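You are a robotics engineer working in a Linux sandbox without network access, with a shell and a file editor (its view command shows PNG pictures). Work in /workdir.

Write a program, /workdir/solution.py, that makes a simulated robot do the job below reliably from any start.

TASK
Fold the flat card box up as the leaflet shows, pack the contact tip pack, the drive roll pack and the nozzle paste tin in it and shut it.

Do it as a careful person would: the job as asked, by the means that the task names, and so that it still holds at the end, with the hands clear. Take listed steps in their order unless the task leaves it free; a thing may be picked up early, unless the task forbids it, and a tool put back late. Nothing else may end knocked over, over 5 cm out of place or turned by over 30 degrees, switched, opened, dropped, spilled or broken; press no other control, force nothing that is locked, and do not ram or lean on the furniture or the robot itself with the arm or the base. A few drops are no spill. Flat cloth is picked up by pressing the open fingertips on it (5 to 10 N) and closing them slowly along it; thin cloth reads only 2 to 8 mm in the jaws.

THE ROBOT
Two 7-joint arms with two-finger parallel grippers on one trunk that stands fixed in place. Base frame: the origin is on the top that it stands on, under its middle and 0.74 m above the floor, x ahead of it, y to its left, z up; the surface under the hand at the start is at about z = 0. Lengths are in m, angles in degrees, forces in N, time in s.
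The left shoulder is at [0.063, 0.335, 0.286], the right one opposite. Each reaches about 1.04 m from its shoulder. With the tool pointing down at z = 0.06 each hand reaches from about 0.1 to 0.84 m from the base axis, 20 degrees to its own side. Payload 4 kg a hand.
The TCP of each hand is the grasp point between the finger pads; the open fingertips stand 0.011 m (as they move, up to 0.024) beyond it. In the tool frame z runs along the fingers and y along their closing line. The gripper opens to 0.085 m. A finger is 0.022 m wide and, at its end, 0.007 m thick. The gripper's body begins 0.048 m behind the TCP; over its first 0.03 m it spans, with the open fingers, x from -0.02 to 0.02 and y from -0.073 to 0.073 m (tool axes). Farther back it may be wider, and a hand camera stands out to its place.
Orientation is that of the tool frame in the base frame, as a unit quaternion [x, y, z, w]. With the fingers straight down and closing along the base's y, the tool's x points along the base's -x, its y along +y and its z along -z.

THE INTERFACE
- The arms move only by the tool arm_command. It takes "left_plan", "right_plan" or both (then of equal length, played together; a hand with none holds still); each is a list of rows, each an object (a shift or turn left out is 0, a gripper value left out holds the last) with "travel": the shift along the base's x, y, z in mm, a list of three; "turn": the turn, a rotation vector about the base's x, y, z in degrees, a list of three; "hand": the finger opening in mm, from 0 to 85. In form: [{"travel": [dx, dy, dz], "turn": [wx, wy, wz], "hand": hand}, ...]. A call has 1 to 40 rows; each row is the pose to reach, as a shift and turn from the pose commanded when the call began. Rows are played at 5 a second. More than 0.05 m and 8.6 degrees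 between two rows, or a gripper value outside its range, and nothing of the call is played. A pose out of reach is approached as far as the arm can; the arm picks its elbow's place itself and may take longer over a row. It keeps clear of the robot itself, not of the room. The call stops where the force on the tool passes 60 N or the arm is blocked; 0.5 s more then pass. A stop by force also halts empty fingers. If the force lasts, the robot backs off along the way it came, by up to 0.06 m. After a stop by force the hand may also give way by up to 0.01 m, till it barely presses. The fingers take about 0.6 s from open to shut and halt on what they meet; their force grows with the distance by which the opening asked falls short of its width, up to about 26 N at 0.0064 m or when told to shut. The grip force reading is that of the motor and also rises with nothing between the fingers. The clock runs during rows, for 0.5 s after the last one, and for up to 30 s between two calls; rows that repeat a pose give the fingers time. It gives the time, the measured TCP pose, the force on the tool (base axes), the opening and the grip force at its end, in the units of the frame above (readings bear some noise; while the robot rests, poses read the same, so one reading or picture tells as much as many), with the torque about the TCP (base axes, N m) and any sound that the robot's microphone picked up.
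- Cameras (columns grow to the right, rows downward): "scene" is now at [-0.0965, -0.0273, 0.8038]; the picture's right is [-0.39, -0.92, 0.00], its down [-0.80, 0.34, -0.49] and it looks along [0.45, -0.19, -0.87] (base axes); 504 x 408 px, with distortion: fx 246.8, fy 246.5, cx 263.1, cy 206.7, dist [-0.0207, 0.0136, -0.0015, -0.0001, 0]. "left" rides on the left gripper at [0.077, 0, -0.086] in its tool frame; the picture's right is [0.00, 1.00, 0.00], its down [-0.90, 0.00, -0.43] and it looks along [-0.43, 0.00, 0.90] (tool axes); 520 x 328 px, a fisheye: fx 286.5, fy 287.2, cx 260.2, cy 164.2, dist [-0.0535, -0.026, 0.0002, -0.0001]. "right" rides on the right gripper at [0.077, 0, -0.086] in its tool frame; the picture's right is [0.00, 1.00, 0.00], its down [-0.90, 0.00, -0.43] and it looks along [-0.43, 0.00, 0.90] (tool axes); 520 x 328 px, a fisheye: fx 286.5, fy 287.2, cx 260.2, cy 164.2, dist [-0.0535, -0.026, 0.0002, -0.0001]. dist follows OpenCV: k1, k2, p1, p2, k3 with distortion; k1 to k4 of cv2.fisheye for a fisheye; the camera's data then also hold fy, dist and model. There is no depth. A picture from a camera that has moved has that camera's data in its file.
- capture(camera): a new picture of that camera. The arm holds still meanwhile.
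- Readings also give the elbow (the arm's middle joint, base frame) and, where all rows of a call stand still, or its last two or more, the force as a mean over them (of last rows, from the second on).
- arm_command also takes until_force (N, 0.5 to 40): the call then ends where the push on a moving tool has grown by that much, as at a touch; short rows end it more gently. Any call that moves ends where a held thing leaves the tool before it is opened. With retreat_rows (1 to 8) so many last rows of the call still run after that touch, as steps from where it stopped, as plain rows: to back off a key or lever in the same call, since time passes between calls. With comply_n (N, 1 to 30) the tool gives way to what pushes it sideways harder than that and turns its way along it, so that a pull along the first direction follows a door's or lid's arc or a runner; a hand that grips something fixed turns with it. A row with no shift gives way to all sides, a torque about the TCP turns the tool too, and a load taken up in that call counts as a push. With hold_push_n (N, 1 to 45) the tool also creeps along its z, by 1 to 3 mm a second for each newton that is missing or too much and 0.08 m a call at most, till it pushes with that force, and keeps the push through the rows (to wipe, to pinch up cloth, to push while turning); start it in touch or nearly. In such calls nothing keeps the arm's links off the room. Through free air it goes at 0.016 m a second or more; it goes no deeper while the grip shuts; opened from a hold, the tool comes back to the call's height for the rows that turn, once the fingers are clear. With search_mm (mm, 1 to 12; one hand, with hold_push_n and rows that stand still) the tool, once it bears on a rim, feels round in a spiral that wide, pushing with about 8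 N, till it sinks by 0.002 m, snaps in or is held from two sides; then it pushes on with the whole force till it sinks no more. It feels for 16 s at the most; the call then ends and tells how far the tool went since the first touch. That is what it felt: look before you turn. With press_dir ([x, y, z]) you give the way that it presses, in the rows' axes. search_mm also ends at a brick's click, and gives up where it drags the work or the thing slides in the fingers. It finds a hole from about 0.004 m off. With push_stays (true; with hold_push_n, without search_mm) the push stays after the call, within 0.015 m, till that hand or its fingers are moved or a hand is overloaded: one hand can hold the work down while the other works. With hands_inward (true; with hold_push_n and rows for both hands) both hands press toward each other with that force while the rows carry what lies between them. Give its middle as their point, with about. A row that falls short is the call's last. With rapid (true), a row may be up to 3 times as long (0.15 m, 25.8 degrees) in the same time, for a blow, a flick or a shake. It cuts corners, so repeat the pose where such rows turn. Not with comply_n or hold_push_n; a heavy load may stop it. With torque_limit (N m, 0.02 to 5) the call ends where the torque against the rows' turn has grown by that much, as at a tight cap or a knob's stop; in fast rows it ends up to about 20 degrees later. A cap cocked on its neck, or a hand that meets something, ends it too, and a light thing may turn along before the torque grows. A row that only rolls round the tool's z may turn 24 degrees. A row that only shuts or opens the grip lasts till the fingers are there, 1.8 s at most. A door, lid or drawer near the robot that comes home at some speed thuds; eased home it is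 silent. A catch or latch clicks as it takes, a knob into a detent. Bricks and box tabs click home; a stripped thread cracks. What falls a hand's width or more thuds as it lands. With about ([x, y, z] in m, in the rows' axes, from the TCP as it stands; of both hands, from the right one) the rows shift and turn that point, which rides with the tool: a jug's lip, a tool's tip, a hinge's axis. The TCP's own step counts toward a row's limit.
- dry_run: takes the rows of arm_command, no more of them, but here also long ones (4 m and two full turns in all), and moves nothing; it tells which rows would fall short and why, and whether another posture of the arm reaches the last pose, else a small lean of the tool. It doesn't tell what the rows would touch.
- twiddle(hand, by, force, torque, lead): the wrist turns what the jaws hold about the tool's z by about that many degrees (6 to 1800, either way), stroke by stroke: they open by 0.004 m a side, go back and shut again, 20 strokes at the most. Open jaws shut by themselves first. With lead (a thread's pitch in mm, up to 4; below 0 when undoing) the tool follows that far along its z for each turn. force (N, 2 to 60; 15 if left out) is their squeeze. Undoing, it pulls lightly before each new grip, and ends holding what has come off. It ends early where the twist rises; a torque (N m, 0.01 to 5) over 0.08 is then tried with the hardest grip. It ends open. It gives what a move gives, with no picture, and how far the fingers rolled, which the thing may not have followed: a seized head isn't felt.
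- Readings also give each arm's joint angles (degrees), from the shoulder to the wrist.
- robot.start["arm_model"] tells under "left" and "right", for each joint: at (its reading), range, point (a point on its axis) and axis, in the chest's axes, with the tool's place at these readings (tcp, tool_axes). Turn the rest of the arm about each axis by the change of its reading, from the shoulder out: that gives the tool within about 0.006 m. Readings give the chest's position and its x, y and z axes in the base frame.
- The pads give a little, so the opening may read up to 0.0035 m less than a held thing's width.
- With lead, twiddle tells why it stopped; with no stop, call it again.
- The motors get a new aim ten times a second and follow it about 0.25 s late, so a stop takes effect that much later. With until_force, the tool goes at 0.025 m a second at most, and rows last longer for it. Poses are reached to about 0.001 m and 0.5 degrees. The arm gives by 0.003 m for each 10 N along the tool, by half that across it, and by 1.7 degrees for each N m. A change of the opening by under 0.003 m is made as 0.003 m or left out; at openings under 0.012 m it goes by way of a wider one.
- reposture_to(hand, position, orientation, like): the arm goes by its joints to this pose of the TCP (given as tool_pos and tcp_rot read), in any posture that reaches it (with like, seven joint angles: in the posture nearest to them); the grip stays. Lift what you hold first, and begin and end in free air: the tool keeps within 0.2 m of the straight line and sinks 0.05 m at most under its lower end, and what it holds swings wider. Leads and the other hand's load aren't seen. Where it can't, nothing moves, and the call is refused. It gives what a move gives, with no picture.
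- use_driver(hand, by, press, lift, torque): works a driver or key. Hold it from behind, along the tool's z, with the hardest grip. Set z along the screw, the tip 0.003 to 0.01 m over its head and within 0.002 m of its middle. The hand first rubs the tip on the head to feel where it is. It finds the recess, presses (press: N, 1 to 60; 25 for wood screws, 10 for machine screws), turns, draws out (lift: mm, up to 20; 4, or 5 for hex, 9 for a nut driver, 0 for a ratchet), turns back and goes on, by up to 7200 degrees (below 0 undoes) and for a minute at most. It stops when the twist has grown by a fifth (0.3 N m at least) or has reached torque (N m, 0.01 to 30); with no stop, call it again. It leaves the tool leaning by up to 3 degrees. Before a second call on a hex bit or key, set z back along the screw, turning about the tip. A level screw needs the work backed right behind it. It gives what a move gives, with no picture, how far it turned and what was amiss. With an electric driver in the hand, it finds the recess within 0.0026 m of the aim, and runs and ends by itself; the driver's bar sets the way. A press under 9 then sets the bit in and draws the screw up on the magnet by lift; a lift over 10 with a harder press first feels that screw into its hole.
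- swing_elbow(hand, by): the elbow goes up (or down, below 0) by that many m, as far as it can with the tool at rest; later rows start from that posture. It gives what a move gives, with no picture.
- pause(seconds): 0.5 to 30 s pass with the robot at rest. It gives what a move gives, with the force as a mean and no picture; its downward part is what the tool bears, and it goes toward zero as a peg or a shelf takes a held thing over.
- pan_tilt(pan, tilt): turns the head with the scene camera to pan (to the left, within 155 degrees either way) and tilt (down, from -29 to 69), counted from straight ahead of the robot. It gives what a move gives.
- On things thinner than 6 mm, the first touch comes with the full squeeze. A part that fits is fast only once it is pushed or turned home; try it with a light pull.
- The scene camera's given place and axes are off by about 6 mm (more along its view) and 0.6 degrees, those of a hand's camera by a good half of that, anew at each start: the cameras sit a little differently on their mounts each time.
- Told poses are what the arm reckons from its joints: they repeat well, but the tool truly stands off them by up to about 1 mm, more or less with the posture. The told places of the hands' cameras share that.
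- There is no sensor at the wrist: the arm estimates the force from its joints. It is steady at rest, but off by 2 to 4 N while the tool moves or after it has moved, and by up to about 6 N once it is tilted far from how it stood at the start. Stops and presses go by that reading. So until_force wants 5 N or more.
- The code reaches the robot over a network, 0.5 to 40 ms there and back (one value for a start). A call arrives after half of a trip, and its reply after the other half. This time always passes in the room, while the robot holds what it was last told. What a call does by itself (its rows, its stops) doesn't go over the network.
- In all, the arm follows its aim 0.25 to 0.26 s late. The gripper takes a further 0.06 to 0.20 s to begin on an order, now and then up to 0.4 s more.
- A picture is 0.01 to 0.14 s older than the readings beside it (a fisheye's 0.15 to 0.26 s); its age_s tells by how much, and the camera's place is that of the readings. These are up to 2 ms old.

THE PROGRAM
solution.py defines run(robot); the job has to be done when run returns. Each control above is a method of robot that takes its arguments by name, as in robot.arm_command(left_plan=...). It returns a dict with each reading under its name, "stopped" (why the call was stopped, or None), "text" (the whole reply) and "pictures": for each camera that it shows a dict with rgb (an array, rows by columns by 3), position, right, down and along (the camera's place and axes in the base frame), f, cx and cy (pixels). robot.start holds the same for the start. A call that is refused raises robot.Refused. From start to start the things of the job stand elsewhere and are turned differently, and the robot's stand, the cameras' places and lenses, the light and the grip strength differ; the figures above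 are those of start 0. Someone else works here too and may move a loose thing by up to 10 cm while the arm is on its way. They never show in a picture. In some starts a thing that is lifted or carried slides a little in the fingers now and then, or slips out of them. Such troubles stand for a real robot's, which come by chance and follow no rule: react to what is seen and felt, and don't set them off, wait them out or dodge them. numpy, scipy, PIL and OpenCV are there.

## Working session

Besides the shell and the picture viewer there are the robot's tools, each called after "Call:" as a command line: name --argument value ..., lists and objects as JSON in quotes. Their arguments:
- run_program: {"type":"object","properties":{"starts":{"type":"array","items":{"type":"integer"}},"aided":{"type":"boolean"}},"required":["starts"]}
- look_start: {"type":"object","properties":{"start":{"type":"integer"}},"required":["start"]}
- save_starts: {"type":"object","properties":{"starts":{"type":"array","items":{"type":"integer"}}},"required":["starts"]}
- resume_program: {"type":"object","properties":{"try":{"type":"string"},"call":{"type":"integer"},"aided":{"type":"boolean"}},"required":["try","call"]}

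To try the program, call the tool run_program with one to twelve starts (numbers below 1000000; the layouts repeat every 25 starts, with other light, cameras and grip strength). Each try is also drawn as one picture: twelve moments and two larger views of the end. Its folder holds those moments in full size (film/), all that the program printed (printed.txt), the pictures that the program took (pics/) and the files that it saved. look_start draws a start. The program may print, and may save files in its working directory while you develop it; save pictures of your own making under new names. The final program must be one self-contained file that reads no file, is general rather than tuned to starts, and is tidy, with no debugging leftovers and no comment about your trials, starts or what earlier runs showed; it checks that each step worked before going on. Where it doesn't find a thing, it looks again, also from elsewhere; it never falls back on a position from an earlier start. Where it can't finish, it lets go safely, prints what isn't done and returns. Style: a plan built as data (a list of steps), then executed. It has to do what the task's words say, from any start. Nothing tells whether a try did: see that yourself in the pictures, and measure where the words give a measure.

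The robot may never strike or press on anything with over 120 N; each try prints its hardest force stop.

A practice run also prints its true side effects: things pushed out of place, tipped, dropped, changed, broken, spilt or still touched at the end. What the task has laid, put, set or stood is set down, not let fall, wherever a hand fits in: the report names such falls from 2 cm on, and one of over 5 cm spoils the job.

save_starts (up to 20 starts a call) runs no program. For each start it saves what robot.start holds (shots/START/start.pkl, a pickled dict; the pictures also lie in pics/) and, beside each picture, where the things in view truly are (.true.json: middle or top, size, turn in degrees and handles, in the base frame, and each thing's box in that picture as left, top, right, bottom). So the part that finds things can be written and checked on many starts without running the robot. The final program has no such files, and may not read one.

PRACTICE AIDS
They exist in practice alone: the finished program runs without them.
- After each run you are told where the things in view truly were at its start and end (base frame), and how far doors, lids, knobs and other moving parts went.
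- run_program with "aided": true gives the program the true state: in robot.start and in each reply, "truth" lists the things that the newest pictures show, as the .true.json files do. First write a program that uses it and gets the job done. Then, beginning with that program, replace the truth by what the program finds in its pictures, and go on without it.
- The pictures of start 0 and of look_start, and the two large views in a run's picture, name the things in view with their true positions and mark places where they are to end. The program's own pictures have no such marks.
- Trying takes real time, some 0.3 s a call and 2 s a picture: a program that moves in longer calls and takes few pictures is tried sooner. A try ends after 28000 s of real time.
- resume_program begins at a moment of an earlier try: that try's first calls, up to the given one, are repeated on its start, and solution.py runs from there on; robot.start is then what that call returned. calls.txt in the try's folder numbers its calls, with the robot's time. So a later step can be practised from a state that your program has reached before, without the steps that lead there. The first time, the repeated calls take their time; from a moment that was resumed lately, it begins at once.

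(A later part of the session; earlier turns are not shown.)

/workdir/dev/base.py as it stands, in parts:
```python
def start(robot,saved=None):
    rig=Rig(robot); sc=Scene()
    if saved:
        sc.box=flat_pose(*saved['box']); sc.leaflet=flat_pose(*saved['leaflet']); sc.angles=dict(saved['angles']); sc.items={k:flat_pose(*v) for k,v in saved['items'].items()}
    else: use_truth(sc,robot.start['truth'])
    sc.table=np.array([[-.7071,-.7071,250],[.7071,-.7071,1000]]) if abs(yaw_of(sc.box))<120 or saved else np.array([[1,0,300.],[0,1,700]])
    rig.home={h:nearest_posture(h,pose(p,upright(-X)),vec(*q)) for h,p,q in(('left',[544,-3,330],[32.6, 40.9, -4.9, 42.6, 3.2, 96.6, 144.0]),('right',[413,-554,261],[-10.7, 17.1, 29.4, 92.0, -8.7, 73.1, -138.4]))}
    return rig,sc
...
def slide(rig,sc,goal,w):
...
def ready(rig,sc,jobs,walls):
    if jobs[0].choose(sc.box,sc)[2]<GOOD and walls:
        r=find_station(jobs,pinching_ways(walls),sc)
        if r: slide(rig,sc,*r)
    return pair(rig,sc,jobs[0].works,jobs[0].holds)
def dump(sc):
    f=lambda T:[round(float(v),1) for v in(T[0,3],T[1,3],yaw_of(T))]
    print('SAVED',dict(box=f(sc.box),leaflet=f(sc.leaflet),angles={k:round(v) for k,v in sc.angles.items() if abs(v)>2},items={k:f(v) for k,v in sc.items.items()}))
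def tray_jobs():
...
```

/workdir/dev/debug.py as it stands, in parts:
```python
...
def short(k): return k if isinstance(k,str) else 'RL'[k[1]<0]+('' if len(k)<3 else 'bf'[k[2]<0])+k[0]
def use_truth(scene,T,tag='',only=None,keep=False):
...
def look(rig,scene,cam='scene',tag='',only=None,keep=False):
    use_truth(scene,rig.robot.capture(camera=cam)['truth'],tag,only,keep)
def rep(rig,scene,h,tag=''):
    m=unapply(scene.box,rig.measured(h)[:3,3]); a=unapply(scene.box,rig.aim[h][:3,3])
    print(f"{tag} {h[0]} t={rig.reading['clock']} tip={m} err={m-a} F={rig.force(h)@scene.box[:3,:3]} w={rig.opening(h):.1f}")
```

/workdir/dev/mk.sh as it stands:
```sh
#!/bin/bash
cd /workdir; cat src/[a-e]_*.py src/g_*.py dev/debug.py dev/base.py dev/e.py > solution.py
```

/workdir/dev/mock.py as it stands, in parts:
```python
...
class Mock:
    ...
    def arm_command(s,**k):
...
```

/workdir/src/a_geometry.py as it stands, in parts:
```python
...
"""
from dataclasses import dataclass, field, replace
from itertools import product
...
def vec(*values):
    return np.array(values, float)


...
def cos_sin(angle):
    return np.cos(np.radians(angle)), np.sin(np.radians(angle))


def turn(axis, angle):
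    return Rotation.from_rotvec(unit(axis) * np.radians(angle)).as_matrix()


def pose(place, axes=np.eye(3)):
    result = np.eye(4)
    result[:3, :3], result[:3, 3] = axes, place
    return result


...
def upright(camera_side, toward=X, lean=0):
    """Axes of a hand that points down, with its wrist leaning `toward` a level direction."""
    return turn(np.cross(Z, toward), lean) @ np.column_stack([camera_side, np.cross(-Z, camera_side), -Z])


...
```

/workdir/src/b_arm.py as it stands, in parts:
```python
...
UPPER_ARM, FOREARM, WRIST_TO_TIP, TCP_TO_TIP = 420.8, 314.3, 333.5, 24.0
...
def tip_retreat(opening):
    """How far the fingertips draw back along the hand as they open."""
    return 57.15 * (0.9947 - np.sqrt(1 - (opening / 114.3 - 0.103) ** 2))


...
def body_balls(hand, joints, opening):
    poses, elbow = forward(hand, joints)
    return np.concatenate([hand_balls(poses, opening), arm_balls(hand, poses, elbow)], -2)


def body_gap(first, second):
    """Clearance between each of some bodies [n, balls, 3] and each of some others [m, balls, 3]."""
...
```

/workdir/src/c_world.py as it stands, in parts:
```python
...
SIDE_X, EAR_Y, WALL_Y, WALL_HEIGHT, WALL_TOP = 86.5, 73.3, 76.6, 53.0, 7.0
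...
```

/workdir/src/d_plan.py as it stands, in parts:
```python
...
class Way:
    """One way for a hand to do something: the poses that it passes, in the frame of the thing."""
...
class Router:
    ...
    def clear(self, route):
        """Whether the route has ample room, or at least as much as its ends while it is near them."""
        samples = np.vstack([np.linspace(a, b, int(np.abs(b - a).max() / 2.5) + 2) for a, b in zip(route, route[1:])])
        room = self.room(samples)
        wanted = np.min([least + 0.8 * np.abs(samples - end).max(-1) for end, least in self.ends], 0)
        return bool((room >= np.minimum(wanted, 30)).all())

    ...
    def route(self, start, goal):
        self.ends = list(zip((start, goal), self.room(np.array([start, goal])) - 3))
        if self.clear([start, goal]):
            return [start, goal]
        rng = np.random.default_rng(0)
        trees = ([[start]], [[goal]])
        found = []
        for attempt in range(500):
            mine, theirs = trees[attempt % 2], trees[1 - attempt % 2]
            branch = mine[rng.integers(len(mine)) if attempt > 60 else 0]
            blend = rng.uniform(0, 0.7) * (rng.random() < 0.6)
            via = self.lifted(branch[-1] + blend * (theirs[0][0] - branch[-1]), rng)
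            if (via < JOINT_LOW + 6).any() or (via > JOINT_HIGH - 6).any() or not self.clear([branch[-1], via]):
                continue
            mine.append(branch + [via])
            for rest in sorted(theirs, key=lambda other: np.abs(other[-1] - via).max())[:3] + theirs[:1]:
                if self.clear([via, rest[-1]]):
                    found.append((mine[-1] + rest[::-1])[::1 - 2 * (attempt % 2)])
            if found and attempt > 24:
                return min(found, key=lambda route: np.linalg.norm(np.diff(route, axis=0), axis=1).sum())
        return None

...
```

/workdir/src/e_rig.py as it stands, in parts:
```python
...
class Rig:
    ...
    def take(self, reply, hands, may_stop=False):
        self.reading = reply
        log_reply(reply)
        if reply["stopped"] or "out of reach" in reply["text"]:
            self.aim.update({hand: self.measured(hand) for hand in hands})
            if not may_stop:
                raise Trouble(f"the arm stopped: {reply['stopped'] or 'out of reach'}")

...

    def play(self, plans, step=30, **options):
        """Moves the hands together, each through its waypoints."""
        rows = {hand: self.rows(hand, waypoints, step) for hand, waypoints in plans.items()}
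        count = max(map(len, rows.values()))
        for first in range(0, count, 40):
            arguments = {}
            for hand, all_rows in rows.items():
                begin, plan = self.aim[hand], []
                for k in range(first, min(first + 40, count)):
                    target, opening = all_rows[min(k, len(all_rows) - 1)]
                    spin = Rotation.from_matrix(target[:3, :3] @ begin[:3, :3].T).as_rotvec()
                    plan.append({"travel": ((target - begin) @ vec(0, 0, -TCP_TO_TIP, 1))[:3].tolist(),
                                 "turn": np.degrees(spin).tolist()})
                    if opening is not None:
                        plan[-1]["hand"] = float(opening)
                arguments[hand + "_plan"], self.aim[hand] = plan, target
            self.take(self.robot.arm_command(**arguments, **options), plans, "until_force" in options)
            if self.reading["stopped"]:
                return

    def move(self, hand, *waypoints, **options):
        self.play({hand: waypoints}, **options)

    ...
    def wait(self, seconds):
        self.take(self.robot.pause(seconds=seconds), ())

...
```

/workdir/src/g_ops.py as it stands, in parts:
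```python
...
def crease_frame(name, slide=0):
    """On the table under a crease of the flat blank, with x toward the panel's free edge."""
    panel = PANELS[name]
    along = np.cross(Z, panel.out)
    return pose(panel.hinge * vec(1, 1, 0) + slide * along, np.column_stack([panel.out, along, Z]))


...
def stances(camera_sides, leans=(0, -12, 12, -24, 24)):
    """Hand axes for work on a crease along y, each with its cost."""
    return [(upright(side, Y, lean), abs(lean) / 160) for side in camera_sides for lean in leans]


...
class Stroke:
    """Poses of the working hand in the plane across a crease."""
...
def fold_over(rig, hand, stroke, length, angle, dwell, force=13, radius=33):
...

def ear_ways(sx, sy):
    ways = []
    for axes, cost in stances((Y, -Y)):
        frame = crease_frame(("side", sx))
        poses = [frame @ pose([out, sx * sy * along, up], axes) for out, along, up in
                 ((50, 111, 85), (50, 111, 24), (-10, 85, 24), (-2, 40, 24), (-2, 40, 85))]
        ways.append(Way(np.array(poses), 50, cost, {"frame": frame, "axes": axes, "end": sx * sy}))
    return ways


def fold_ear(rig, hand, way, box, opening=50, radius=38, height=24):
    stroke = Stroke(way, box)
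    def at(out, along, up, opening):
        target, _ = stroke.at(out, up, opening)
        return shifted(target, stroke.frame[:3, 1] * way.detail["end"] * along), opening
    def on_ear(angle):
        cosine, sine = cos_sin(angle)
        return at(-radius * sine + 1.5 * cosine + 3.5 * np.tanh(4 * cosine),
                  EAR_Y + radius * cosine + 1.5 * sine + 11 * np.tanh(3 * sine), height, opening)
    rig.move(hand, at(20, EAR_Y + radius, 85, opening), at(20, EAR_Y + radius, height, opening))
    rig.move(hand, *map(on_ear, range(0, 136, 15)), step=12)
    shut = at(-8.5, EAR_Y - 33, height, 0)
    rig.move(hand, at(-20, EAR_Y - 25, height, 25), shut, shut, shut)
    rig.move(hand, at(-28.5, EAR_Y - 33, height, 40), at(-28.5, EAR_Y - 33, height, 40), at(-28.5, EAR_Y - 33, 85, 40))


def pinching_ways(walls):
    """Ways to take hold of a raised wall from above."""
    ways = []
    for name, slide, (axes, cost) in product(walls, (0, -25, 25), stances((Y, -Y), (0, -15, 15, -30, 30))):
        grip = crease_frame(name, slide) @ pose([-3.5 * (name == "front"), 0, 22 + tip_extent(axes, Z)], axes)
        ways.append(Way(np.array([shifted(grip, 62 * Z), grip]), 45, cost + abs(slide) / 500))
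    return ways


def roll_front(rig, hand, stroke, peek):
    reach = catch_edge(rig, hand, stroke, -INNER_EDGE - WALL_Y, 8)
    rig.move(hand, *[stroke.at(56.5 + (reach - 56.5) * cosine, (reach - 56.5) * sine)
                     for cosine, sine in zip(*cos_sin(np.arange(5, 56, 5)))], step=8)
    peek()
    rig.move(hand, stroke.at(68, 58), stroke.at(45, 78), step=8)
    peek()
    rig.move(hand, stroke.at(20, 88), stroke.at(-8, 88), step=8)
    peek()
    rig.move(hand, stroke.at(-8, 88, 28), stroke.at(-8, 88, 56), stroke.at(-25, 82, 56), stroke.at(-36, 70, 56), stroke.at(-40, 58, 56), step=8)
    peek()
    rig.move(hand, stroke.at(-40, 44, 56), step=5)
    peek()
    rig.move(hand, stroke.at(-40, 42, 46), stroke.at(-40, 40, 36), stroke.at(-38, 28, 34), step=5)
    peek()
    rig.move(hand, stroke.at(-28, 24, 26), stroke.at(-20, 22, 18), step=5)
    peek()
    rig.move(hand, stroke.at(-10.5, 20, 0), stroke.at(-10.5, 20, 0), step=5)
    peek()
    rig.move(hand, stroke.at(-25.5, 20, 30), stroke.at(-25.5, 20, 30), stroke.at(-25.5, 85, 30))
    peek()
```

```bash
cd /workdir
python3 - <<'EOF'
p='src/g_ops.py'; s=open(p).read()
a=s.index('def ear_ways'); b=s.index('def pinching_ways')
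s=s[:a]+'''def ear_ways(sx, sy):
    ways = []
    for axes, cost in stances((Y, -Y), (0, -11, 11, -22, 22)):
        frame, axes = crease_frame(("side", sx)), turn(Y, 15) @ axes
        poses = [frame @ pose([out, sx * sy * along, up], axes) for out, along, up in
                 ((50, 118, 85), (50, 118, 22), (-12, 85, 22), (5, 40, 22), (22, 40, 85))]
        ways.append(Way(np.array(poses), 50, cost, {"frame": frame, "axes": axes, "end": sx * sy}))
    return ways


def fold_ear(rig, hand, way, box, peek, opening=50, radius=44, height=15):
    frame, axes = box @ way.detail["frame"], way.detail["axes"]
    across = axes[:, 1] * np.sign(axes[0, 1])
    def at(out, along, up, opening, finger=0):
        """With finger 1 the inner finger's tip is at the place, with 0 the middle between the tips."""
        place = vec(out, way.detail["end"] * along, up + 11 * abs(axes[2, 0]))
        return frame @ pose(place + finger * (opening / 2 + 3.5) * across + tip_retreat(opening) * axes[:, 2], axes), opening
    def on_ear(angle):
        cosine, sine = cos_sin(angle)
        return at(2 - radius * sine + 1.5 * cosine + 3.5 * np.tanh(4 * cosine),
                  EAR_Y + radius * cosine + 1.5 * sine + 11 * np.tanh(3 * sine), height + 10 * (angle / 135) ** 2, opening, 1)
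    rig.move(hand, at(28, EAR_Y + radius, 85, opening, 1), at(20, EAR_Y + radius, height + 2, opening, 1))
    rig.move(hand, *map(on_ear, range(0, 46, 15)), step=12); peek()
    rig.move(hand, *map(on_ear, range(60, 136, 15)), step=12); peek()
    shut = at(4, EAR_Y - 33, 22, 0)
    rig.move(hand, at(-2, EAR_Y - 27, 22, 28), shut, shut, shut); peek()
    rig.move(hand, at(4, EAR_Y - 33, 22, 36), at(4, EAR_Y - 33, 22, 36), at(21, EAR_Y - 33, 85, 36))


'''+s[b:]
s=s.replace('''    rig.move(hand, stroke.at(68, 58), stroke.at(45, 78), step=8)
    peek()
    rig.move(hand, stroke.at(20, 88), stroke.at(-8, 88), step=8)
    peek()
    rig.move(hand, stroke.at(-8, 88, 28), stroke.at(-8, 88, 56), stroke.at(-25, 82, 56)''','''    rig.move(hand, stroke.at(78, 32), step=8)
    peek()
    rig.move(hand, stroke.at(62, 52), stroke.at(42, 66), step=8)
    peek()
    rig.move(hand, stroke.at(18, 76), stroke.at(-8, 82), step=8)
    peek()
    rig.move(hand, stroke.at(-8, 84, 28), stroke.at(-8, 86, 56), stroke.at(-25, 82, 56)''').replace("np.arange(5, 56, 5)))], step=8)\n    peek","np.arange(5, 46, 5)))], step=8)\n    peek")
open(p,'w').write(s)
p='dev/base.py'; s=open(p).read()
s+='''def run_tray(rig,sc,first=0):
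    jobs=tray_jobs()
    for i,(n,job) in list(enumerate(jobs))[first:]:
        if n=='front': dump(sc)
        w=ready(rig,sc,[j for _,j in jobs[i:]],[k for k in(('side',1),('side',-1)) if sc.angles.get(k,0)>50])
        if n[0]=='side':
            fold_over(rig,w.hand,Stroke(w,sc.box),53,150,6); look(rig,sc,w.hand,'side'); sc.angles[n]=80
        elif n[0]=='ear':
            def peek(): look(rig,sc,w.hand,keep=True,only=[short(n),short(('side',n[1]))])
            fold_ear(rig,w.hand,w,sc.box,peek); rig.wait(.5); look(rig,sc,w.hand,'ear'); sc.angles[n]=90
        else:
            def peek(): rep(rig,sc,w.hand); look(rig,sc,w.hand,keep=True,only=['front','top','inner','side','fear'])
            roll_front(rig,w.hand,Stroke(w,sc.box),peek)
S={'box': [281.0, -353.0, 80.0], 'leaflet': [491.0, -63.0, -47.0], 'angles': {}, 'items': {'contact tip pack': [430.0, -714.0, -146.0], 'drive roll pack': [392.0, -583.0, -179.0], 'nozzle paste tin': [612.0, -626.0, -98.0]}}
'''
open(p,'w').write(s)
EOF
cat > dev/e.py <<'EOF'
def run(robot):
    rig,sc=start(robot,S); use_truth(sc,robot.start['truth'])
    run_tray(rig,sc,2); look(rig,sc)
EOF
dev/mk.sh; python3 dev/mock.py 12 | grep -v 'stride\|look\|tip='
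```

```text
Traceback (most recent call last):
  File "/workdir/dev/mock.py", line 39, in <module>
    G['run'](m)
    ~~~~~~~~^^^
  File "/workdir/solution.py", line 889, in run
    run_tray(rig,sc,2); look(rig,sc)
    ~~~~~~~~^^^^^^^^^^
  File "/workdir/solution.py", line 877, in run_tray
    w=ready(rig,sc,[j for _,j in jobs[i:]],[k for k in(('side',1),('side',-1)) if sc.angles.get(k,0)>50])
  File "/workdir/solution.py", line 858, in ready
    return pair(rig,sc,jobs[0].works,jobs[0].holds)
  File "/workdir/solution.py", line 836, in pair
    print('pair',round(m,2),w.hand,w.poses[1][:3,3],w.poses[1][:3,2],'hold',h.poses[1][:3,3],h.poses[1][:3,2])
                            ^^^^^^
AttributeError: 'NoneType' object has no attribute 'hand'
```

Call:
resume_program --try "runs/022_start12" --call 41 --aided true

```text
start 12: the program crashed; ended at 133 s after 33 calls; force stops 0; side effects: none; picture: runs/024_start12/film.png
truly, at the start (base frame, m): flat card box middle [0.281, -0.35, 0.002], turned 39.0 degrees; contact tip pack middle [0.43, -0.714, 0.009], turned -146.0 degrees; flat card box inside top [0.28, -0.348, 0.003], turned 39.0 degrees; drive roll pack middle [0.392, -0.583, 0.009], turned -179.0 degrees; nozzle paste tin middle [0.612, -0.626, 0.01], turned -98.0 degrees; leaflet middle [0.491, -0.063, 0.133], turned -47.0 degrees; flat card box inner wall middle [0.383, -0.476, 0.002], turned to -0.0 degrees (shut 90.0, open 0.0); flat card box wall top middle [0.365, -0.453, 0.002], turned to -0.0 degrees (shut 90.0, open 0.0); flat card box front wall middle [0.346, -0.43, 0.002], turned to -0.0 degrees (shut 90.0, open 0.0); flat card box right front ear middle [0.434, -0.358, 0.002], turned to -0.0 degrees (shut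 90.0, open 0.0); flat card box left front ear middle [0.258, -0.5, 0.002], turned to -0.0 degrees (shut 90.0, open 0.0); flat card box right side middle [0.369, -0.278, 0.002], turned to -0.0 degrees (shut 90.0, open 0.0); flat card box left side middle [0.193, -0.421, 0.002], turned to -0.0 degrees (shut 90.0, open 0.0); flat card box right back ear middle [0.305, -0.199, 0.002], turned to 0.0 degrees (shut 90.0, open 0.0)
truly, at the end (base frame, m): flat card box middle [0.309, -0.349, 0.002], turned 86.0 degrees; contact tip pack middle [0.43, -0.714, 0.009], turned -146.0 degrees; flat card box inside top [0.307, -0.349, 0.003], turned 86.0 degrees; drive roll pack middle [0.392, -0.583, 0.009], turned -179.0 degrees; nozzle paste tin middle [0.612, -0.626, 0.01], turned -98.0 degrees; flat card box left front ear middle [0.377, -0.423, 0.037], turned to 90.5 degrees (shut 90.0, open 0.0); flat card box right side middle [0.315, -0.258, 0.028], turned to 79.2 degrees (shut 90.0, open 0.0); flat card box left side middle [0.302, -0.445, 0.026], turned to 68.7 degrees (shut 90.0, open 0.0); flat card box right front ear middle [0.417, -0.264, 0.027], turned to -1.0 degrees (shut 90.0, open 0.0); flat card box front wall middle [0.412, -0.356, 0.002], turned to 0.2 degrees (shut 90.0, open 0.0); flat card box right back ear middle [0.213, -0.25, 0.027], turned to -1.0 degrees (shut 90.0, open 0.0); flat card box left back ear middle [0.232, -0.413, 0.037], turned to 92.9 degrees (shut 90.0, open 0.0); flat card box wall top middle [0.441, -0.358, 0.002], turned to 1.0 degrees (shut 90.0, open 0.0); flat card box back wall middle [0.206, -0.342, 0.002], turned to 0.0 degrees (shut 90.0, open 0.0); flat card box inner wall middle [0.471, -0.36, 0.002], turned to -0.0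 degrees (shut 90.0, open 0.0); flat card box lid middle [0.108, -0.335, 0.002], turned to 0.0 degrees (shut 90.0, open 0.0)
truly, parts that move: flat card box inner wall turns from 90 (shut) to 0 (open) degrees: -0 at the start, -0 to -0 on the way, -0 at the end; flat card box wall top turns from 90 (shut) to 0 (open) degrees: -0 at the start, -0 to 1.1 on the way, 1 at the end; flat card box front wall turns from 90 (shut) to 0 (open) degrees: -0 at the start, -0 to 0.9 on the way, 0.2 at the end; flat card box right front ear turns from 90 (shut) to 0 (open) degrees: -0 at the start, -3.3 to -0 on the way, -1 at the end; flat card box left front ear turns from 90 (shut) to 0 (open) degrees: -0 at the start, -11.7 to 172 on the way, 90.5 at the end; flat card box right side turns from 90 (shut) to 0 (open) degrees: -0 at the start, -0 to 136.2 on the way, 79.2 at the end; flat card box left side turns from 90 (shut) to 0 (open) degrees: -0 at the start, -0 to 140.3 on the way, 68.7 at the end; flat card box right back ear turns from 90 (shut) to 0 (open) degrees: 0 at the start, -3.2 to 0 on the way, -1 at the end
  look  Lside=82 Rside=80
pair 0.77 right [-136.5  118.    22. ] [ 0.2  0.4 -0.9] hold [ 50.  -45.    5.3] [-0.1 -0.1 -1. ]
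  look  Lbear=39 Lside=96 MOVED [-1.7 -2.3] -1 tilt 1
  look  Lbear=96 Lside=90 MOVED [  8.4 -34.1] 4 tilt 0
  look  Lbear=172 Lside=74 MOVED [  7.8 -36.2] 6 tilt 0
  look ear Lbear=93 Lside=74 MOVED [  6.6 -35.4] 6 tilt 0 Rside=79
pair keep 0.83 right [-136.5 -118.    22. ] [ 0.3  0.2 -0.9]
  look  Lfear=41 Lside=88
  look  Lfear=131 Lside=78
  look  Lfear=172 Lside=75 MOVED [-0.4  7. ] -1 tilt 0
  look ear Lbear=93 Lfear=90 Lside=69 MOVED [-0.4  7. ] -1 tilt 0 Rside=79
pair 0.9 left [136.5 118.   22. ] [-0.3  0.  -1. ] hold [  0.  -45.    4.5] [ 0.   0.2 -1. ]
Traceback (most recent call last):
  File "solution.py", line 889, in run
    run_tray(rig,sc,2); look(rig,sc)
    ~~~~~~~~^^^^^^^^^^
  File "solution.py", line 877, in run_tray
    w=ready(rig,sc,[j for _,j in jobs[i:]],[k for k in(('side',1),('side',-1)) if sc.angles.get(k,0)>50])
  File "solution.py", line 858, in ready
    return pair(rig,sc,jobs[0].works,jobs[0].holds)
  File "solution.py", line 839, in pair
    go(rig,sc,{h.hand:h.joints[0],w.hand:w.joints[0]})
    ~~^^^^^^^^^^^^^^^^^^^^^^^^^^^^^^^^^^^^^^^^^^^^^^^^
  File "solution.py", line 822, in go
    if rig.travel(plan[0],goals[plan[0]],sc):
       ~~~~~~~~~~^^^^^^^^^^^^^^^^^^^^^^^^^^^
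  File "solution.py", line 624, in travel
    reply = self.robot.reposture_to(
Refused: it found no way there; nothing moved
```

```bash
cd /workdir
python3 - <<'EOF'
p='src/g_ops.py'; s=open(p).read()
s=s.replace('''    for axes, cost in stances((Y, -Y), (0, -11, 11, -22, 22)):
        frame, axes = crease_frame(("side", sx)), turn(Y, 15) @ axes
''','''    for side, (outward, endward, cost) in product((Y, -Y), ((15, 0, 0), (15, 12, .03), (15, 24, .12), (21, -9, .15))):
        frame, axes = crease_frame(("side", sx)), turn(Y, outward) @ upright(side, sx * sy * Y, endward)
''').replace("radius=44, height=15","radius=44, height=7").replace("height + 10 * (angle / 135) ** 2","height + 17 * (angle / 135) ** 3")
s=s.replace("    rig.move(hand, at(4, EAR_Y - 33, 22, 36), at(4, EAR_Y - 33, 22, 36), at(21, EAR_Y - 33, 85, 36))",
"    rig.move(hand, at(4, EAR_Y - 33, 22, 36), at(4, EAR_Y - 33, 22, 36), at(-4, EAR_Y - 36, 36, 36), at(-16, EAR_Y - 36, 34, 36),\n             at(-4, EAR_Y - 36, 50, 36), at(10, EAR_Y - 36, 85, 36), step=15)")
s=s.replace("(5, 40, 22), (22, 40, 85))]","(-12, 40, 25), (10, 37, 85))]")
open(p,'w').write(s)
p='src/d_plan.py'; s=open(p).read()
s=s.replace('''        if self.clear([start, goal]):
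''','''        if body_gap(body_balls(self.hand, goal[None], self.opening), self.other_body[None]).min() < 5:
            return None
        if self.clear([start, goal]):
''')
open(p,'w').write(s)
EOF
dev/mk.sh
```

```text
(no output)
```

Call:
resume_program --try "runs/022_start12" --call 41 --aided true

```text
start 12: the program crashed; ended at 144 s after 26 calls; force stops 0; side effects: spares box is still touched; spares box left back ear is still touched; picture: runs/025_start12/film.png
truly, at the start (base frame, m): flat card box middle [0.281, -0.35, 0.002], turned 39.0 degrees; contact tip pack middle [0.43, -0.714, 0.009], turned -146.0 degrees; flat card box inside top [0.28, -0.348, 0.003], turned 39.0 degrees; drive roll pack middle [0.392, -0.583, 0.009], turned -179.0 degrees; nozzle paste tin middle [0.612, -0.626, 0.01], turned -98.0 degrees; leaflet middle [0.491, -0.063, 0.133], turned -47.0 degrees; flat card box inner wall middle [0.383, -0.476, 0.002], turned to -0.0 degrees (shut 90.0, open 0.0); flat card box wall top middle [0.365, -0.453, 0.002], turned to -0.0 degrees (shut 90.0, open 0.0); flat card box front wall middle [0.346, -0.43, 0.002], turned to -0.0 degrees (shut 90.0, open 0.0); flat card box right front ear middle [0.434, -0.358, 0.002], turned to -0.0 degrees (shut 90.0, open 0.0); flat card box left front ear middle [0.258, -0.5, 0.002], turned to -0.0 degrees (shut 90.0, open 0.0); flat card box right side middle [0.369, -0.278, 0.002], turned to -0.0 degrees (shut 90.0, open 0.0); flat card box left side middle [0.193, -0.421, 0.002], turned to -0.0 degrees (shut 90.0, open 0.0); flat card box right back ear middle [0.305, -0.199, 0.002], turned to 0.0 degrees (shut 90.0, open 0.0)
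truly, at the end (base frame, m): flat card box middle [0.311, -0.365, 0.002], turned 97.0 degrees; contact tip pack middle [0.43, -0.714, 0.009], turned -146.0 degrees; flat card box inside top [0.309, -0.365, 0.003], turned 97.0 degrees; drive roll pack middle [0.392, -0.583, 0.009], turned -179.0 degrees; nozzle paste tin middle [0.612, -0.626, 0.01], turned -98.0 degrees; flat card box left back ear middle [0.242, -0.432, 0.029], turned to 83.8 degrees (shut 90.0, open 0.0); flat card box right side middle [0.3, -0.274, 0.028], turned to 79.0 degrees (shut 90.0, open 0.0); flat card box right front ear middle [0.402, -0.261, 0.027], turned to -1.0 degrees (shut 90.0, open 0.0); flat card box back wall middle [0.208, -0.377, 0.002], turned to 0.2 degrees (shut 90.0, open 0.0); flat card box front wall middle [0.413, -0.353, 0.002], turned to 0.6 degrees (shut 90.0, open 0.0); flat card box left side middle [0.321, -0.452, 0.028], turned to 88.6 degrees (shut 90.0, open 0.0); flat card box wall top middle [0.443, -0.349, 0.002], turned to -0.0 degrees (shut 90.0, open 0.0); flat card box left lid wing middle [0.12, -0.491, 0.002], turned to 0.0 degrees (shut 90.0, open 0.0); flat card box inner wall middle [0.472, -0.346, 0.002], turned to -0.0 degrees (shut 90.0, open 0.0); flat card box lid middle [0.111, -0.389, 0.002], turned to -0.3 degrees (shut 90.0, open 0.0); flat card box right back ear middle [0.198, -0.286, 0.027], turned to -1.0 degrees (shut 90.0, open 0.0)
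truly, parts that move: flat card box inner wall turns from 90 (shut) to 0 (open) degrees: -0 at the start, -0 to -0 on the way, -0 at the end; flat card box wall top turns from 90 (shut) to 0 (open) degrees: -0 at the start, -0 to -0 on the way, -0 at the end; flat card box front wall turns from 90 (shut) to 0 (open) degrees: -0 at the start, -0 to 0.6 on the way, 0.6 at the end; flat card box right front ear turns from 90 (shut) to 0 (open) degrees: -0 at the start, -1 to -0 on the way, -1 at the end; flat card box left front ear turns from 90 (shut) to 0 (open) degrees: -0 at the start, -0.6 to -0 on the way, -0.6 at the end; flat card box right side turns from 90 (shut) to 0 (open) degrees: -0 at the start, -0 to 89.7 on the way, 79 at the end; flat card box left side turns from 90 (shut) to 0 (open) degrees: -0 at the start, -0 to 90.3 on the way, 88.6 at the end; flat card box right back ear turns from 90 (shut) to 0 (open) degrees: 0 at the start, -1 to 0 on the way, -1 at the end
  look  Lside=82 Rside=80
slide left 0.92 [0. 0. 0.] 0
  look slid Lside=82 Rside=80
pair 0.32 right [-136.5  118.    22. ] [ 0.4  0.2 -0.9] hold [ 50.  -45.    5.3] [-0.1 -0.1 -1. ]
  look  Lbear=42 Lside=90 MOVED [-2.  -0.3] 0 tilt 0
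  look  Lbear=108 Lside=89 MOVED [ -7.4 -17.4] 8 tilt 0
   ! stopped in row 4 (right hand): the held thing left the tool; the commanded pose is now the measured one
Traceback (most recent call last):
  File "solution.py", line 892, in run
    run_tray(rig,sc,2); look(rig,sc)
    ~~~~~~~~^^^^^^^^^^
  File "solution.py", line 885, in run_tray
    fold_ear(rig,w.hand,w,sc.box,peek); rig.wait(.5); look(rig,sc,w.hand,'ear'); sc.angles[n]=90
    ~~~~~~~~^^^^^^^^^^^^^^^^^^^^^^^^^^
  File "solution.py", line 737, in fold_ear
    rig.move(hand, at(-2, EAR_Y - 27, 22, 28), shut, shut, shut); peek()
    ~~~~~~~~^^^^^^^^^^^^^^^^^^^^^^^^^^^^^^^^^^^^^^^^^^^^^^^^^^^^
  File "solution.py", line 594, in move
    self.play({hand: waypoints}, **options)
    ~~~~~~~~~^^^^^^^^^^^^^^^^^^^^^^^^^^^^^^
  File "solution.py", line 589, in play
    self.take(self.robot.arm_command(**arguments, **options), plans, "until_force" in options)
    ~~~~~~~~~^^^^^^^^^^^^^^^^^^^^^^^^^^^^^^^^^^^^^^^^^^^^^^^^^^^^^^^^^^^^^^^^^^^^^^^^^^^^^^^^^
  File "solution.py", line 560, in take
    raise Trouble(f"the arm stopped: {reply['stopped'] or 'out of reach'}")
<run_path>.Trouble: the arm stopped: stopped in row 4 (right hand): the held thing left the tool; the commanded pose is now the measured one
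```

```bash
cd /workdir; cat > dev/sheet.py <<'EOF'
import sys,glob,numpy as np
from PIL import Image,ImageDraw
fs=[f for a in sys.argv[2:] for f in sorted(glob.glob(a))]; n=int(sys.argv[1])
ims=[Image.open(f).convert('RGB') for f in fs]; w=max(i.width for i in ims); h=max(i.height for i in ims)
S=Image.new('RGB',(w*n,h*((len(ims)+n-1)//n)))
for k,(i,f) in enumerate(zip(ims,fs)):
    ImageDraw.Draw(i).text((3,3),f.split('/')[-1],fill=(0,255,0)); S.paste(i,(w*(k%n),h*(k//n)))
S.save('/workdir/pics/v.png'); print(S.size)
EOF
ls runs/025_start12/pics/*.png runs/025_start12/film; python3 dev/sheet.py 3 $(ls runs/025_start12/pics/*.png | tail -2) $(ls runs/024_start12/pics/*right.png | sed -n '2,3p;6,7p')
```

```text
runs/025_start12/pics/056_right.png
runs/025_start12/pics/070_left.png
runs/025_start12/pics/085_right.png
runs/025_start12/pics/087_right.png

runs/025_start12/film:
00_90s.png
01_99s.png
02_99s.png
03_107s.png
04_113s.png
05_120s.png
06_120s.png
07_128s.png
08_136s.png
09_144s.png
10_144s.png
11_144s.png
(1560, 656)
```

View /workdir/pics/v.png

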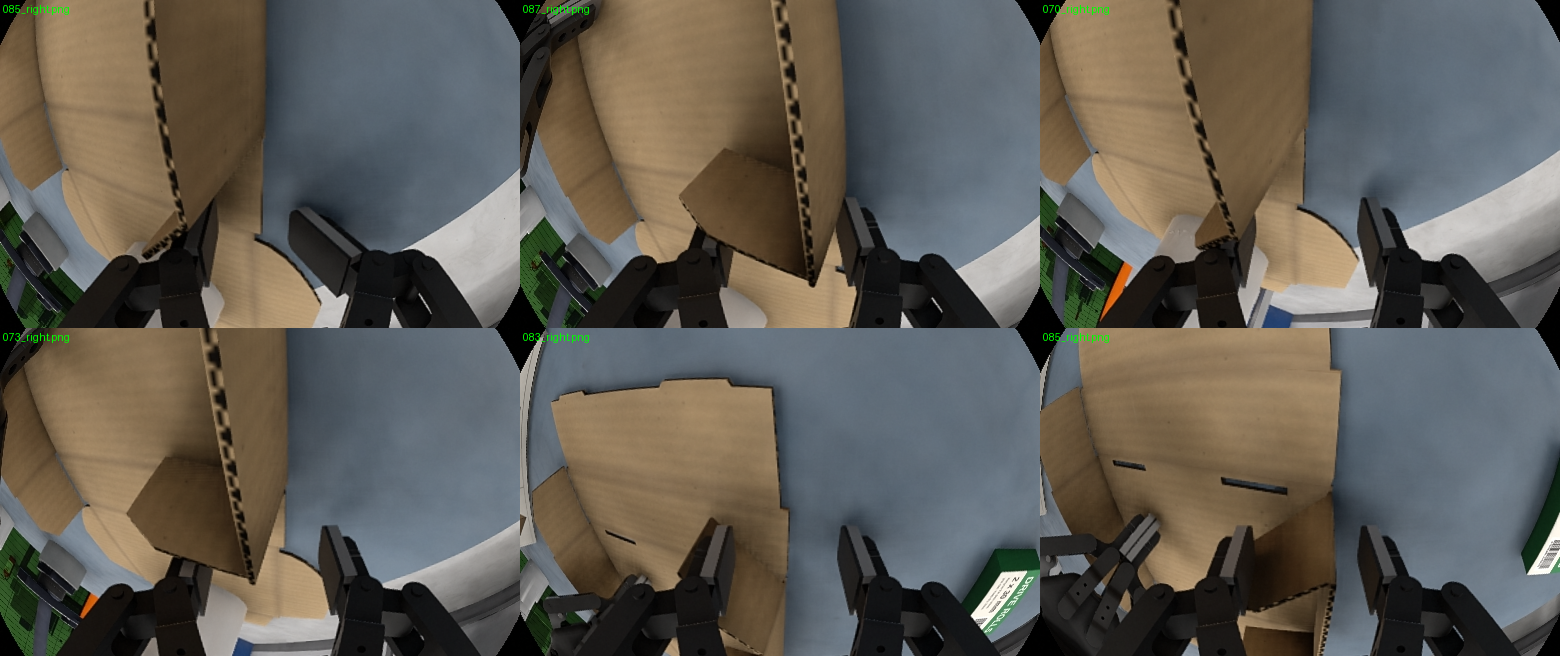

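```bash
cd /workdir
python3 - <<'EOF'
p='src/g_ops.py'; s=open(p).read()
a=s.index('def ear_ways'); b=s.index('def pinching_ways')
s=s[:a]+'''def ear_ways(sx, sy):
    """The shut fingers sweep an ear in by its foot; then they open and squeeze it flat against the side."""
    ways = []
    for side, (outward, endward, cost) in product((Y, -Y), ((18, 0, 0), (18, 12, .03), (18, 24, .12), (24, -8, .15))):
        def at(out, along, up, lean=6):
            axes = turn(Y, lean) @ upright(side, sx * sy * Y, endward)
            return crease_frame(("side", sx)) @ pose([out, sx * sy * (EAR_Y + along), up + 11 * abs(axes[2, 0])], axes)

        def sweep(angle):
            (cosine, sine), late = cos_sin(angle), max(angle - 45, 0) / 45
            radius = 46 - 10 * late
            return at(9 - radius * sine - 7 * late, 12.5 + radius * cosine, 11 + 17 * late, outward + (6 - outward) * late)

        shut = (at(2, -34, 26), 0)
        moves = [
            [(at(44, 58, 80, outward), 0), at(24, 58, 12, outward)],
            [sweep(angle) for angle in range(0, 91, 15)],
            [(at(-34 + opening / 2, 12.5, 26), opening) for opening in (14, 26, 38, 50, 60, 60)],
            [at(-3, 2, 26), at(-1, -10, 26), at(3, -20, 26), (at(4, -28, 26), 36), shut, shut, shut],
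            [(at(2, -34, 26), 36), at(2, -34, 26), at(-4, -36, 36), at(-17, -36, 34), at(-8, -36, 50), at(-2, -36, 85)]]
        keys = [moves[0][0][0], moves[0][1], sweep(45), sweep(90), shut[0], moves[-1][-1]]
        ways.append(Way(np.array(keys), 40, cost, {"moves": moves}))
    return ways


def carried(frame, waypoints):
    return [(frame @ point[0], point[1]) if isinstance(point, tuple) else frame @ point for point in waypoints]


def fold_ear(rig, hand, way, box, peek):
    for k, waypoints in enumerate(way.detail["moves"]):
        rig.move(hand, *carried(box, waypoints), step=30 if k == 0 else 12)
        if k in (1, 3): peek()


'''+s[b:]
open(p,'w').write(s)
p='src/e_rig.py'; s=open(p).read()
a=s.index('    def play('); b=s.index('    def move(')
s=s[:a]+'''    def play(self, plans, step=30, carrying=False, **options):
        """Moves the hands together, each through its waypoints."""
        rows = {hand: self.rows(hand, waypoints, step) for hand, waypoints in plans.items()}
        first, count = 0, max(map(len, rows.values()))
        while first < count:
            arguments = {}
            for hand, all_rows in rows.items():
                begin, plan = self.aim[hand], []
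                for k in range(first, min(first + 40, count)):
                    target, opening = all_rows[min(k, len(all_rows) - 1)]
                    spin = Rotation.from_matrix(target[:3, :3] @ begin[:3, :3].T).as_rotvec()
                    plan.append({"travel": ((target - begin) @ vec(0, 0, -TCP_TO_TIP, 1))[:3].tolist(),
                                 "turn": np.degrees(spin).tolist()})
                    if opening is not None:
                        plan[-1]["hand"] = float(opening)
                arguments[hand + "_plan"], self.aim[hand] = plan, target
            reply = self.robot.arm_command(**arguments, **options)
            let_go = re.search(r"row (\\d+).*held thing left", reply["stopped"] or "")
            self.take(reply, plans, "until_force" in options or (let_go and not carrying))
            if let_go:
                remaining = {hand: all_rows[min(first + int(let_go[1]) - 1, len(all_rows) - 1):] for hand, all_rows in rows.items()}
                return self.play(remaining, step + 1, **options)
            if reply["stopped"]:
                return
            first += 40

'''+s[b:]
open(p,'w').write(s)
p='src/a_geometry.py'; s=open(p).read()
s=s.replace('from dataclasses','import re\nfrom dataclasses'); open(p,'w').write(s)
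p='dev/base.py'; s=open(p).read()
s=s.replace("        if r: slide(rig,sc,*r)","        if r and not np.allclose(r[0],sc.box): slide(rig,sc,*r)")
open(p,'w').write(s)
EOF
cat > dev/e.py <<'EOF'
def run(robot):
    rig,sc=start(robot,S); sc.angles={('side',1):80,('side',-1):82}
    if robot.start['clock']>1: use_truth(sc,robot.start['truth'])
    run_tray(rig,sc,2); look(rig,sc)
EOF
dev/mk.sh; python3 dev/mock.py 12 | grep -v 'stride\|look\|tip='
```

```text
slide left 0.92 [  8.7 -49.2   0. ] 10
pair 0.33 right [-110.5  131.3   13.4] [ 0.4  0.1 -0.9] hold [ 25.  -45.    5.3] [-0.1 -0.1 -1. ]
pair 0.89 right [-110.5 -131.3   12. ] [ 0.3  0.  -1. ] hold [ 0.  45.   4.5] [-0.2  0.  -1. ]
pair 0.9 left [110.5 131.3  12. ] [-0.3  0.  -1. ] hold [-50.    0.    5.3] [ 0.   0.2 -1. ]
pair 0.63 left [ 110.5 -131.3   12. ] [-0.3  0.  -1. ] hold [-50.   45.    4.5] [ 0.   0.2 -1. ]
SAVED {'box': [331.0, -353.0, 90.0], 'leaflet': [491.0, -63.0, -47.0], 'angles': {('side', 1): 80, ('side', -1): 82, ('ear', -1, 1): 90, ('ear', -1, -1): 90, ('ear', 1, 1): 90, ('ear', 1, -1): 90}, 'items': {'contact tip pack': [430.0, -714.0, -146.0], 'drive roll pack': [392.0, -583.0, -179.0], 'nozzle paste tin': [612.0, -626.0, -98.0]}}
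pair 0.79 right [ -15. -202.    3.] [ 0.2  0.  -1. ] hold [50.  45.   5.3] [-0.1  0.1 -1. ]
mock ok 109 calls 148 s; cpu 6
```

Call:
resume_program --try "runs/022_start12" --call 41 --aided true

```text
start 12: the program ran to its end; ended at 325 s after 130 calls; force stops 0; side effects: spares box is still touched; picture: runs/026_start12/film.png
truly, at the start (base frame, m): flat card box middle [0.281, -0.35, 0.002], turned 39.0 degrees; contact tip pack middle [0.43, -0.714, 0.009], turned -146.0 degrees; flat card box inside top [0.28, -0.348, 0.003], turned 39.0 degrees; drive roll pack middle [0.392, -0.583, 0.009], turned -179.0 degrees; nozzle paste tin middle [0.612, -0.626, 0.01], turned -98.0 degrees; leaflet middle [0.491, -0.063, 0.133], turned -47.0 degrees; flat card box inner wall middle [0.383, -0.476, 0.002], turned to -0.0 degrees (shut 90.0, open 0.0); flat card box wall top middle [0.365, -0.453, 0.002], turned to -0.0 degrees (shut 90.0, open 0.0); flat card box front wall middle [0.346, -0.43, 0.002], turned to -0.0 degrees (shut 90.0, open 0.0); flat card box right front ear middle [0.434, -0.358, 0.002], turned to -0.0 degrees (shut 90.0, open 0.0); flat card box left front ear middle [0.258, -0.5, 0.002], turned to -0.0 degrees (shut 90.0, open 0.0); flat card box right side middle [0.369, -0.278, 0.002], turned to -0.0 degrees (shut 90.0, open 0.0); flat card box left side middle [0.193, -0.421, 0.002], turned to -0.0 degrees (shut 90.0, open 0.0); flat card box right back ear middle [0.305, -0.199, 0.002], turned to 0.0 degrees (shut 90.0, open 0.0)
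truly, at the end (base frame, m): flat card box middle [0.339, -0.371, 0.002], turned 98.0 degrees; flat card box inside top [0.338, -0.371, 0.003], turned 98.0 degrees; drive roll pack middle [0.392, -0.583, 0.009], turned -179.0 degrees; nozzle paste tin middle [0.612, -0.626, 0.01], turned -98.0 degrees; flat card box right back ear middle [0.242, -0.318, 0.032], turned to 57.8 degrees (shut 90.0, open 0.0); flat card box right side middle [0.326, -0.281, 0.028], turned to 79.9 degrees (shut 90.0, open 0.0); flat card box back wall middle [0.237, -0.386, 0.002], turned to 0.2 degrees (shut 90.0, open 0.0); flat card box left front ear middle [0.419, -0.421, 0.032], turned to 92.6 degrees (shut 90.0, open 0.0); flat card box right front ear middle [0.402, -0.299, 0.033], turned to 91.8 degrees (shut 90.0, open 0.0); flat card box front wall middle [0.442, -0.356, 0.002], turned to -0.0 degrees (shut 90.0, open 0.0); flat card box left back ear middle [0.267, -0.444, 0.031], turned to 72.3 degrees (shut 90.0, open 0.0); flat card box wall top middle [0.471, -0.352, 0.002], turned to 6.6 degrees (shut 90.0, open 0.0); flat card box inner wall middle [0.497, -0.348, 0.014], turned to 20.7 degrees (shut 90.0, open 0.0); flat card box left side middle [0.352, -0.46, 0.028], turned to 82.4 degrees (shut 90.0, open 0.0); flat card box lid middle [0.14, -0.4, 0.002], turned to -0.1 degrees (shut 90.0, open 0.0); flat card box right lid wing middle [0.122, -0.299, 0.002], turned to 0.1 degrees (shut 90.0, open 0.0)
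truly, parts that move: flat card box inner wall turns from 90 (shut) to 0 (open) degrees: -0 at the start, -0 to 25.4 on the way, 20.7 at the end; flat card box wall top turns from 90 (shut) to 0 (open) degrees: -0 at the start, -0 to 24.3 on the way, 6.6 at the end; flat card box front wall turns from 90 (shut) to 0 (open) degrees: -0 at the start, -0.1 to 9 on the way, -0 at the end; flat card box right front ear turns from 90 (shut) to 0 (open) degrees: -0 at the start, -1 to 172.1 on the way, 91.8 at the end; flat card box left front ear turns from 90 (shut) to 0 (open) degrees: -0 at the start, -0.6 to 172.1 on the way, 92.6 at the end; flat card box right side turns from 90 (shut) to 0 (open) degrees: -0 at the start, -0 to 89.9 on the way, 79.9 at the end; flat card box left side turns from 90 (shut) to 0 (open) degrees: -0 at the start, -0 to 89.9 on the way, 82.4 at the end; flat card box right back ear turns from 90 (shut) to 0 (open) degrees: 0 at the start, -1 to 107.6 on the way, 57.8 at the end
ED [0.3 2. ] 0 tilt 0 Rbear=58 Rside=66
pair 0.8 left [ 110.5 -131.3   12. ] [-0.3  0.  -1. ] hold [-50.   45.    5.3] [ 0.1  0.1 -1. ]
  look  Rfear=88 Rside=77
  look  Rfear=172 Rside=83
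  look ear Lbear=72 Lfear=93 Lside=82 Rbear=58 Rfear=92 Rside=80
SAVED {'box': [339.0, -366.0, 99.0], 'leaflet': [491.0, -63.0, -47.0], 'angles': {('side', 1): 80, ('side', -1): 82, ('ear', 1, 1): 58, ('ear', -1, 1): 72, ('ear', -1, -1): 93, ('ear', 1, -1): 90}, 'items': {'contact tip pack': [430.0, -714.0, -146.0], 'drive roll pack': [392.0, -583.0, -179.0], 'nozzle paste tin': [612.0, -626.0, -98.0]}}
pair 0.79 right [ -15. -202.    3.] [ 0.2  0.  -1. ] hold [50.  45.   5.3] [-0.1  0.1 -1. ]
 r t=309.3 tip=[ -16.7 -181.4   40.4] err=[-1.7 -6.   2.8] F=[-0.7 -9.2  1.2] w=0.0
  look  Lfear=93 Lside=82 MOVED [-4.1 -0.4] -1 tilt 0 Rfear=92 Rside=80 front=9 inner=12 top=13
 r t=310.3 tip=[ -17.2 -171.8   42. ] err=[ -2.2 -10.2   7.7] F=[ -0.2 -14.3  10.7] w=0.0
  look  Lfear=93 Lside=82 MOVED [-4.   0.6] -1 tilt 0 Rfear=92 Rside=80 inner=25 top=24
 r t=312.5 tip=[ -15.2 -126.    68.3] err=[-0.2 -0.4  0. ] F=[ 0.1 -1.2  0.3] w=0.0
  look  Lfear=93 Lside=82 MOVED [-4.   0.6] -1 tilt 0 Rfear=92 Rside=80 inner=21 top=6
 r t=314.6 tip=[-15.2 -75.6  84.1] err=[-0.2 -0.  -0.2] F=[ 0.5 -2.9 -0.5] w=0.0
  look  Lfear=93 Lside=82 MOVED [-4.9  0.8] -1 tilt 0 Rfear=92 Rside=80 inner=21 top=6
 r t=317.6 tip=[-14.3 -71.1  55.7] err=[-0.2  0.5 -0.5] F=[ 0.4 -1.9  0.9] w=55.6
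  look  Lfear=93 Lside=82 MOVED [-4.9  0.8] -1 tilt 0 Rfear=92 Rside=80 inner=21 top=6
 r t=318.8 tip=[-14.  -71.5  41.9] err=[ 0.2  0.1 -0.3] F=[-0.  -1.4  1. ] w=55.6
  look  Lfear=93 Lside=82 MOVED [-4.9  0.8] -1 tilt 0 Rfear=92 Rside=80 inner=21 top=7
 r t=320.8 tip=[-15.2 -62.1  29.3] err=[-0.4  0.5 -0.2] F=[-0.6 -0.5  1. ] w=35.7
  look  Lfear=93 Lside=82 MOVED [-4.9  0.8] -1 tilt 0 Rfear=92 Rside=80 inner=21 top=7
 r t=322.0 tip=[-15.1 -73.1  25. ] err=[-0.  -0.5  0.5] F=[0.  0.1 0.1] w=17.6
  look  Lfear=93 Lside=82 MOVED [-4.9  0.8] -1 tilt 0 Rfear=92 Rside=80 inner=21 top=7
 r t=323.0 tip=[-15.3 -73.1  22.7] err=[-0.3  0.   0.4] F=[-0.4 -1.1  0.4] w=0.0
  look  Lfear=93 Lside=82 MOVED [-4.9  0.8] -1 tilt 0 Rfear=92 Rside=80 inner=21 top=7
 r t=325.1 tip=[-15.1 -72.5  87.3] err=[-0.2  0.6  0.4] F=[ 0.7 -1.7  0.4] w=30.0
  look  Lfear=93 Lside=82 MOVED [-4.9  0.8] -1 tilt 0 Rfear=92 Rside=80 inner=21 top=7
  look  Lbear=72 Lfear=93 Lside=82 MOVED [-4.9  0.8] -1 tilt 0 Rbear=58 Rfear=92 Rside=80 inner=21 top=7
```

```bash
cd /workdir; head -22 runs/026_start12/printed.txt; grep capture runs/026_start12/calls.txt | tr '\n' ' '; ls runs/026_start12/pics/*.png | sed 's#.*/##' | tr '\n' ' '; python3 dev/sheet.py 3 $(ls runs/026_start12/pics/*.png | sed -n '3,5p;10,12p;16,17p;18p')
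```

```text
  look  Lside=82 Rside=80
slide left 0.92 [  7.8 -49.4   0. ] 10
  look slid Lside=82 Rside=80
pair 0.37 right [-110.5  131.3   13.4] [ 0.4  0.1 -0.9] hold [ 25.  -45.    5.3] [-0.1 -0.1 -1. ]
  look  Lbear=95 Lside=84 MOVED [-3.  -0.9] 0 tilt 0
  look  Lbear=127 Lside=66 MOVED [-12.3 -14.8] 11 tilt 0
  look ear Lbear=73 Lside=66 MOVED [-12.3 -14.8] 11 tilt 0 Rside=79
pair 0.89 right [-110.5 -131.3   12. ] [ 0.3  0.  -1. ] hold [ 0.  45.   4.5] [-0.2  0.  -1. ]
  look  Lfear=88 Lside=77 MOVED [-2.7  1.6] 0 tilt 0
  look  Lfear=172 Lside=84 MOVED [-2.7  1.6] 0 tilt 0
  look ear Lbear=72 Lfear=93 Lside=82 MOVED [-3.7  1.8] 0 tilt 0 Rside=79
pair 0.91 left [110.5 131.3  12. ] [-0.3  0.  -1. ] hold [-50.    0.    5.3] [ 0.2 -0.  -1. ]
  look  MOVED [3.1 0.4] 0 tilt 0 Rbear=91 Rside=77
  look  MOVED [ -1.4 -21.2] -13 tilt 0 Rbear=108 Rside=78
  look ear Lbear=72 Lfear=93 Lside=82 MOVED [ -1.6 -22.1] -14 tilt 0 Rbear=58 Rside=66
slide right 0.92 [-0.9 25.   0. ] 10
  look slid Lbear=72 Lfear=93 Lside=82 MOVED [0.3 2. ] 0 tilt 0 Rbear=58 Rside=66
pair 0.8 left [ 110.5 -131.3   12. ] [-0.3  0.  -1. ] hold [-50.   45.    5.3] [ 0.1  0.1 -1. ]
  look  Rfear=88 Rside=77
  look  Rfear=172 Rside=83
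  look ear Lbear=72 Lfear=93 Lside=82 Rbear=58 Rfear=92 Rside=80
SAVED {'box': [339.0, -366.0, 99.0], 'leaflet': [491.0, -63.0, -47.0], 'angles': {('side', 1): 80, ('side', -1): 82, ('ear', 1, 1): 58, ('ear', -1, 1): 72, ('ear', -1, -1): 93, ('ear', 1, -1): 90}, 'items': {'contact tip pack': [430.0, -714.0, -146.0], 'drive roll pack': [392.0, -583.0, -179.0], 'nozzle paste tin': [612.0, -626.0, -98.0]}}
17 42.6 s capture 26 58.9 s capture 41 89.8 s capture 52 119.3 s capture 65 146.6 s capture 68 150.5 s capture 71 154.5 s capture 84 185.1 s capture 87 189.0 s capture 90 193.7 s capture 103 221.4 s capture 106 226.0 s capture 109 230.0 s capture 118 244.7 s capture 129 270.1 s capture 132 274.0 s capture 135 278.3 s capture 152 309.3 s capture 154 310.3 s capture 156 312.5 s capture 158 314.7 s capture 160 317.7 s capture 162 318.9 s capture 164 320.9 s capture 166 322.0 s capture 168 323.0 s capture 170 325.2 s capture 171 325.2 s capture 056_right.png 071_left.png 087_right.png 091_right.png 094_right.png 110_right.png 113_right.png 117_right.png 132_left.png 135_left.png 139_left.png 149_right.png 162_left.png 165_left.png 168_left.png 187_right.png 189_right.png 191_right.png 193_right.png 195_right.png 198_right.png 200_right.png 202_right.png 204_right.png 206_right.png 207_scene.png (1560, 984)
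```

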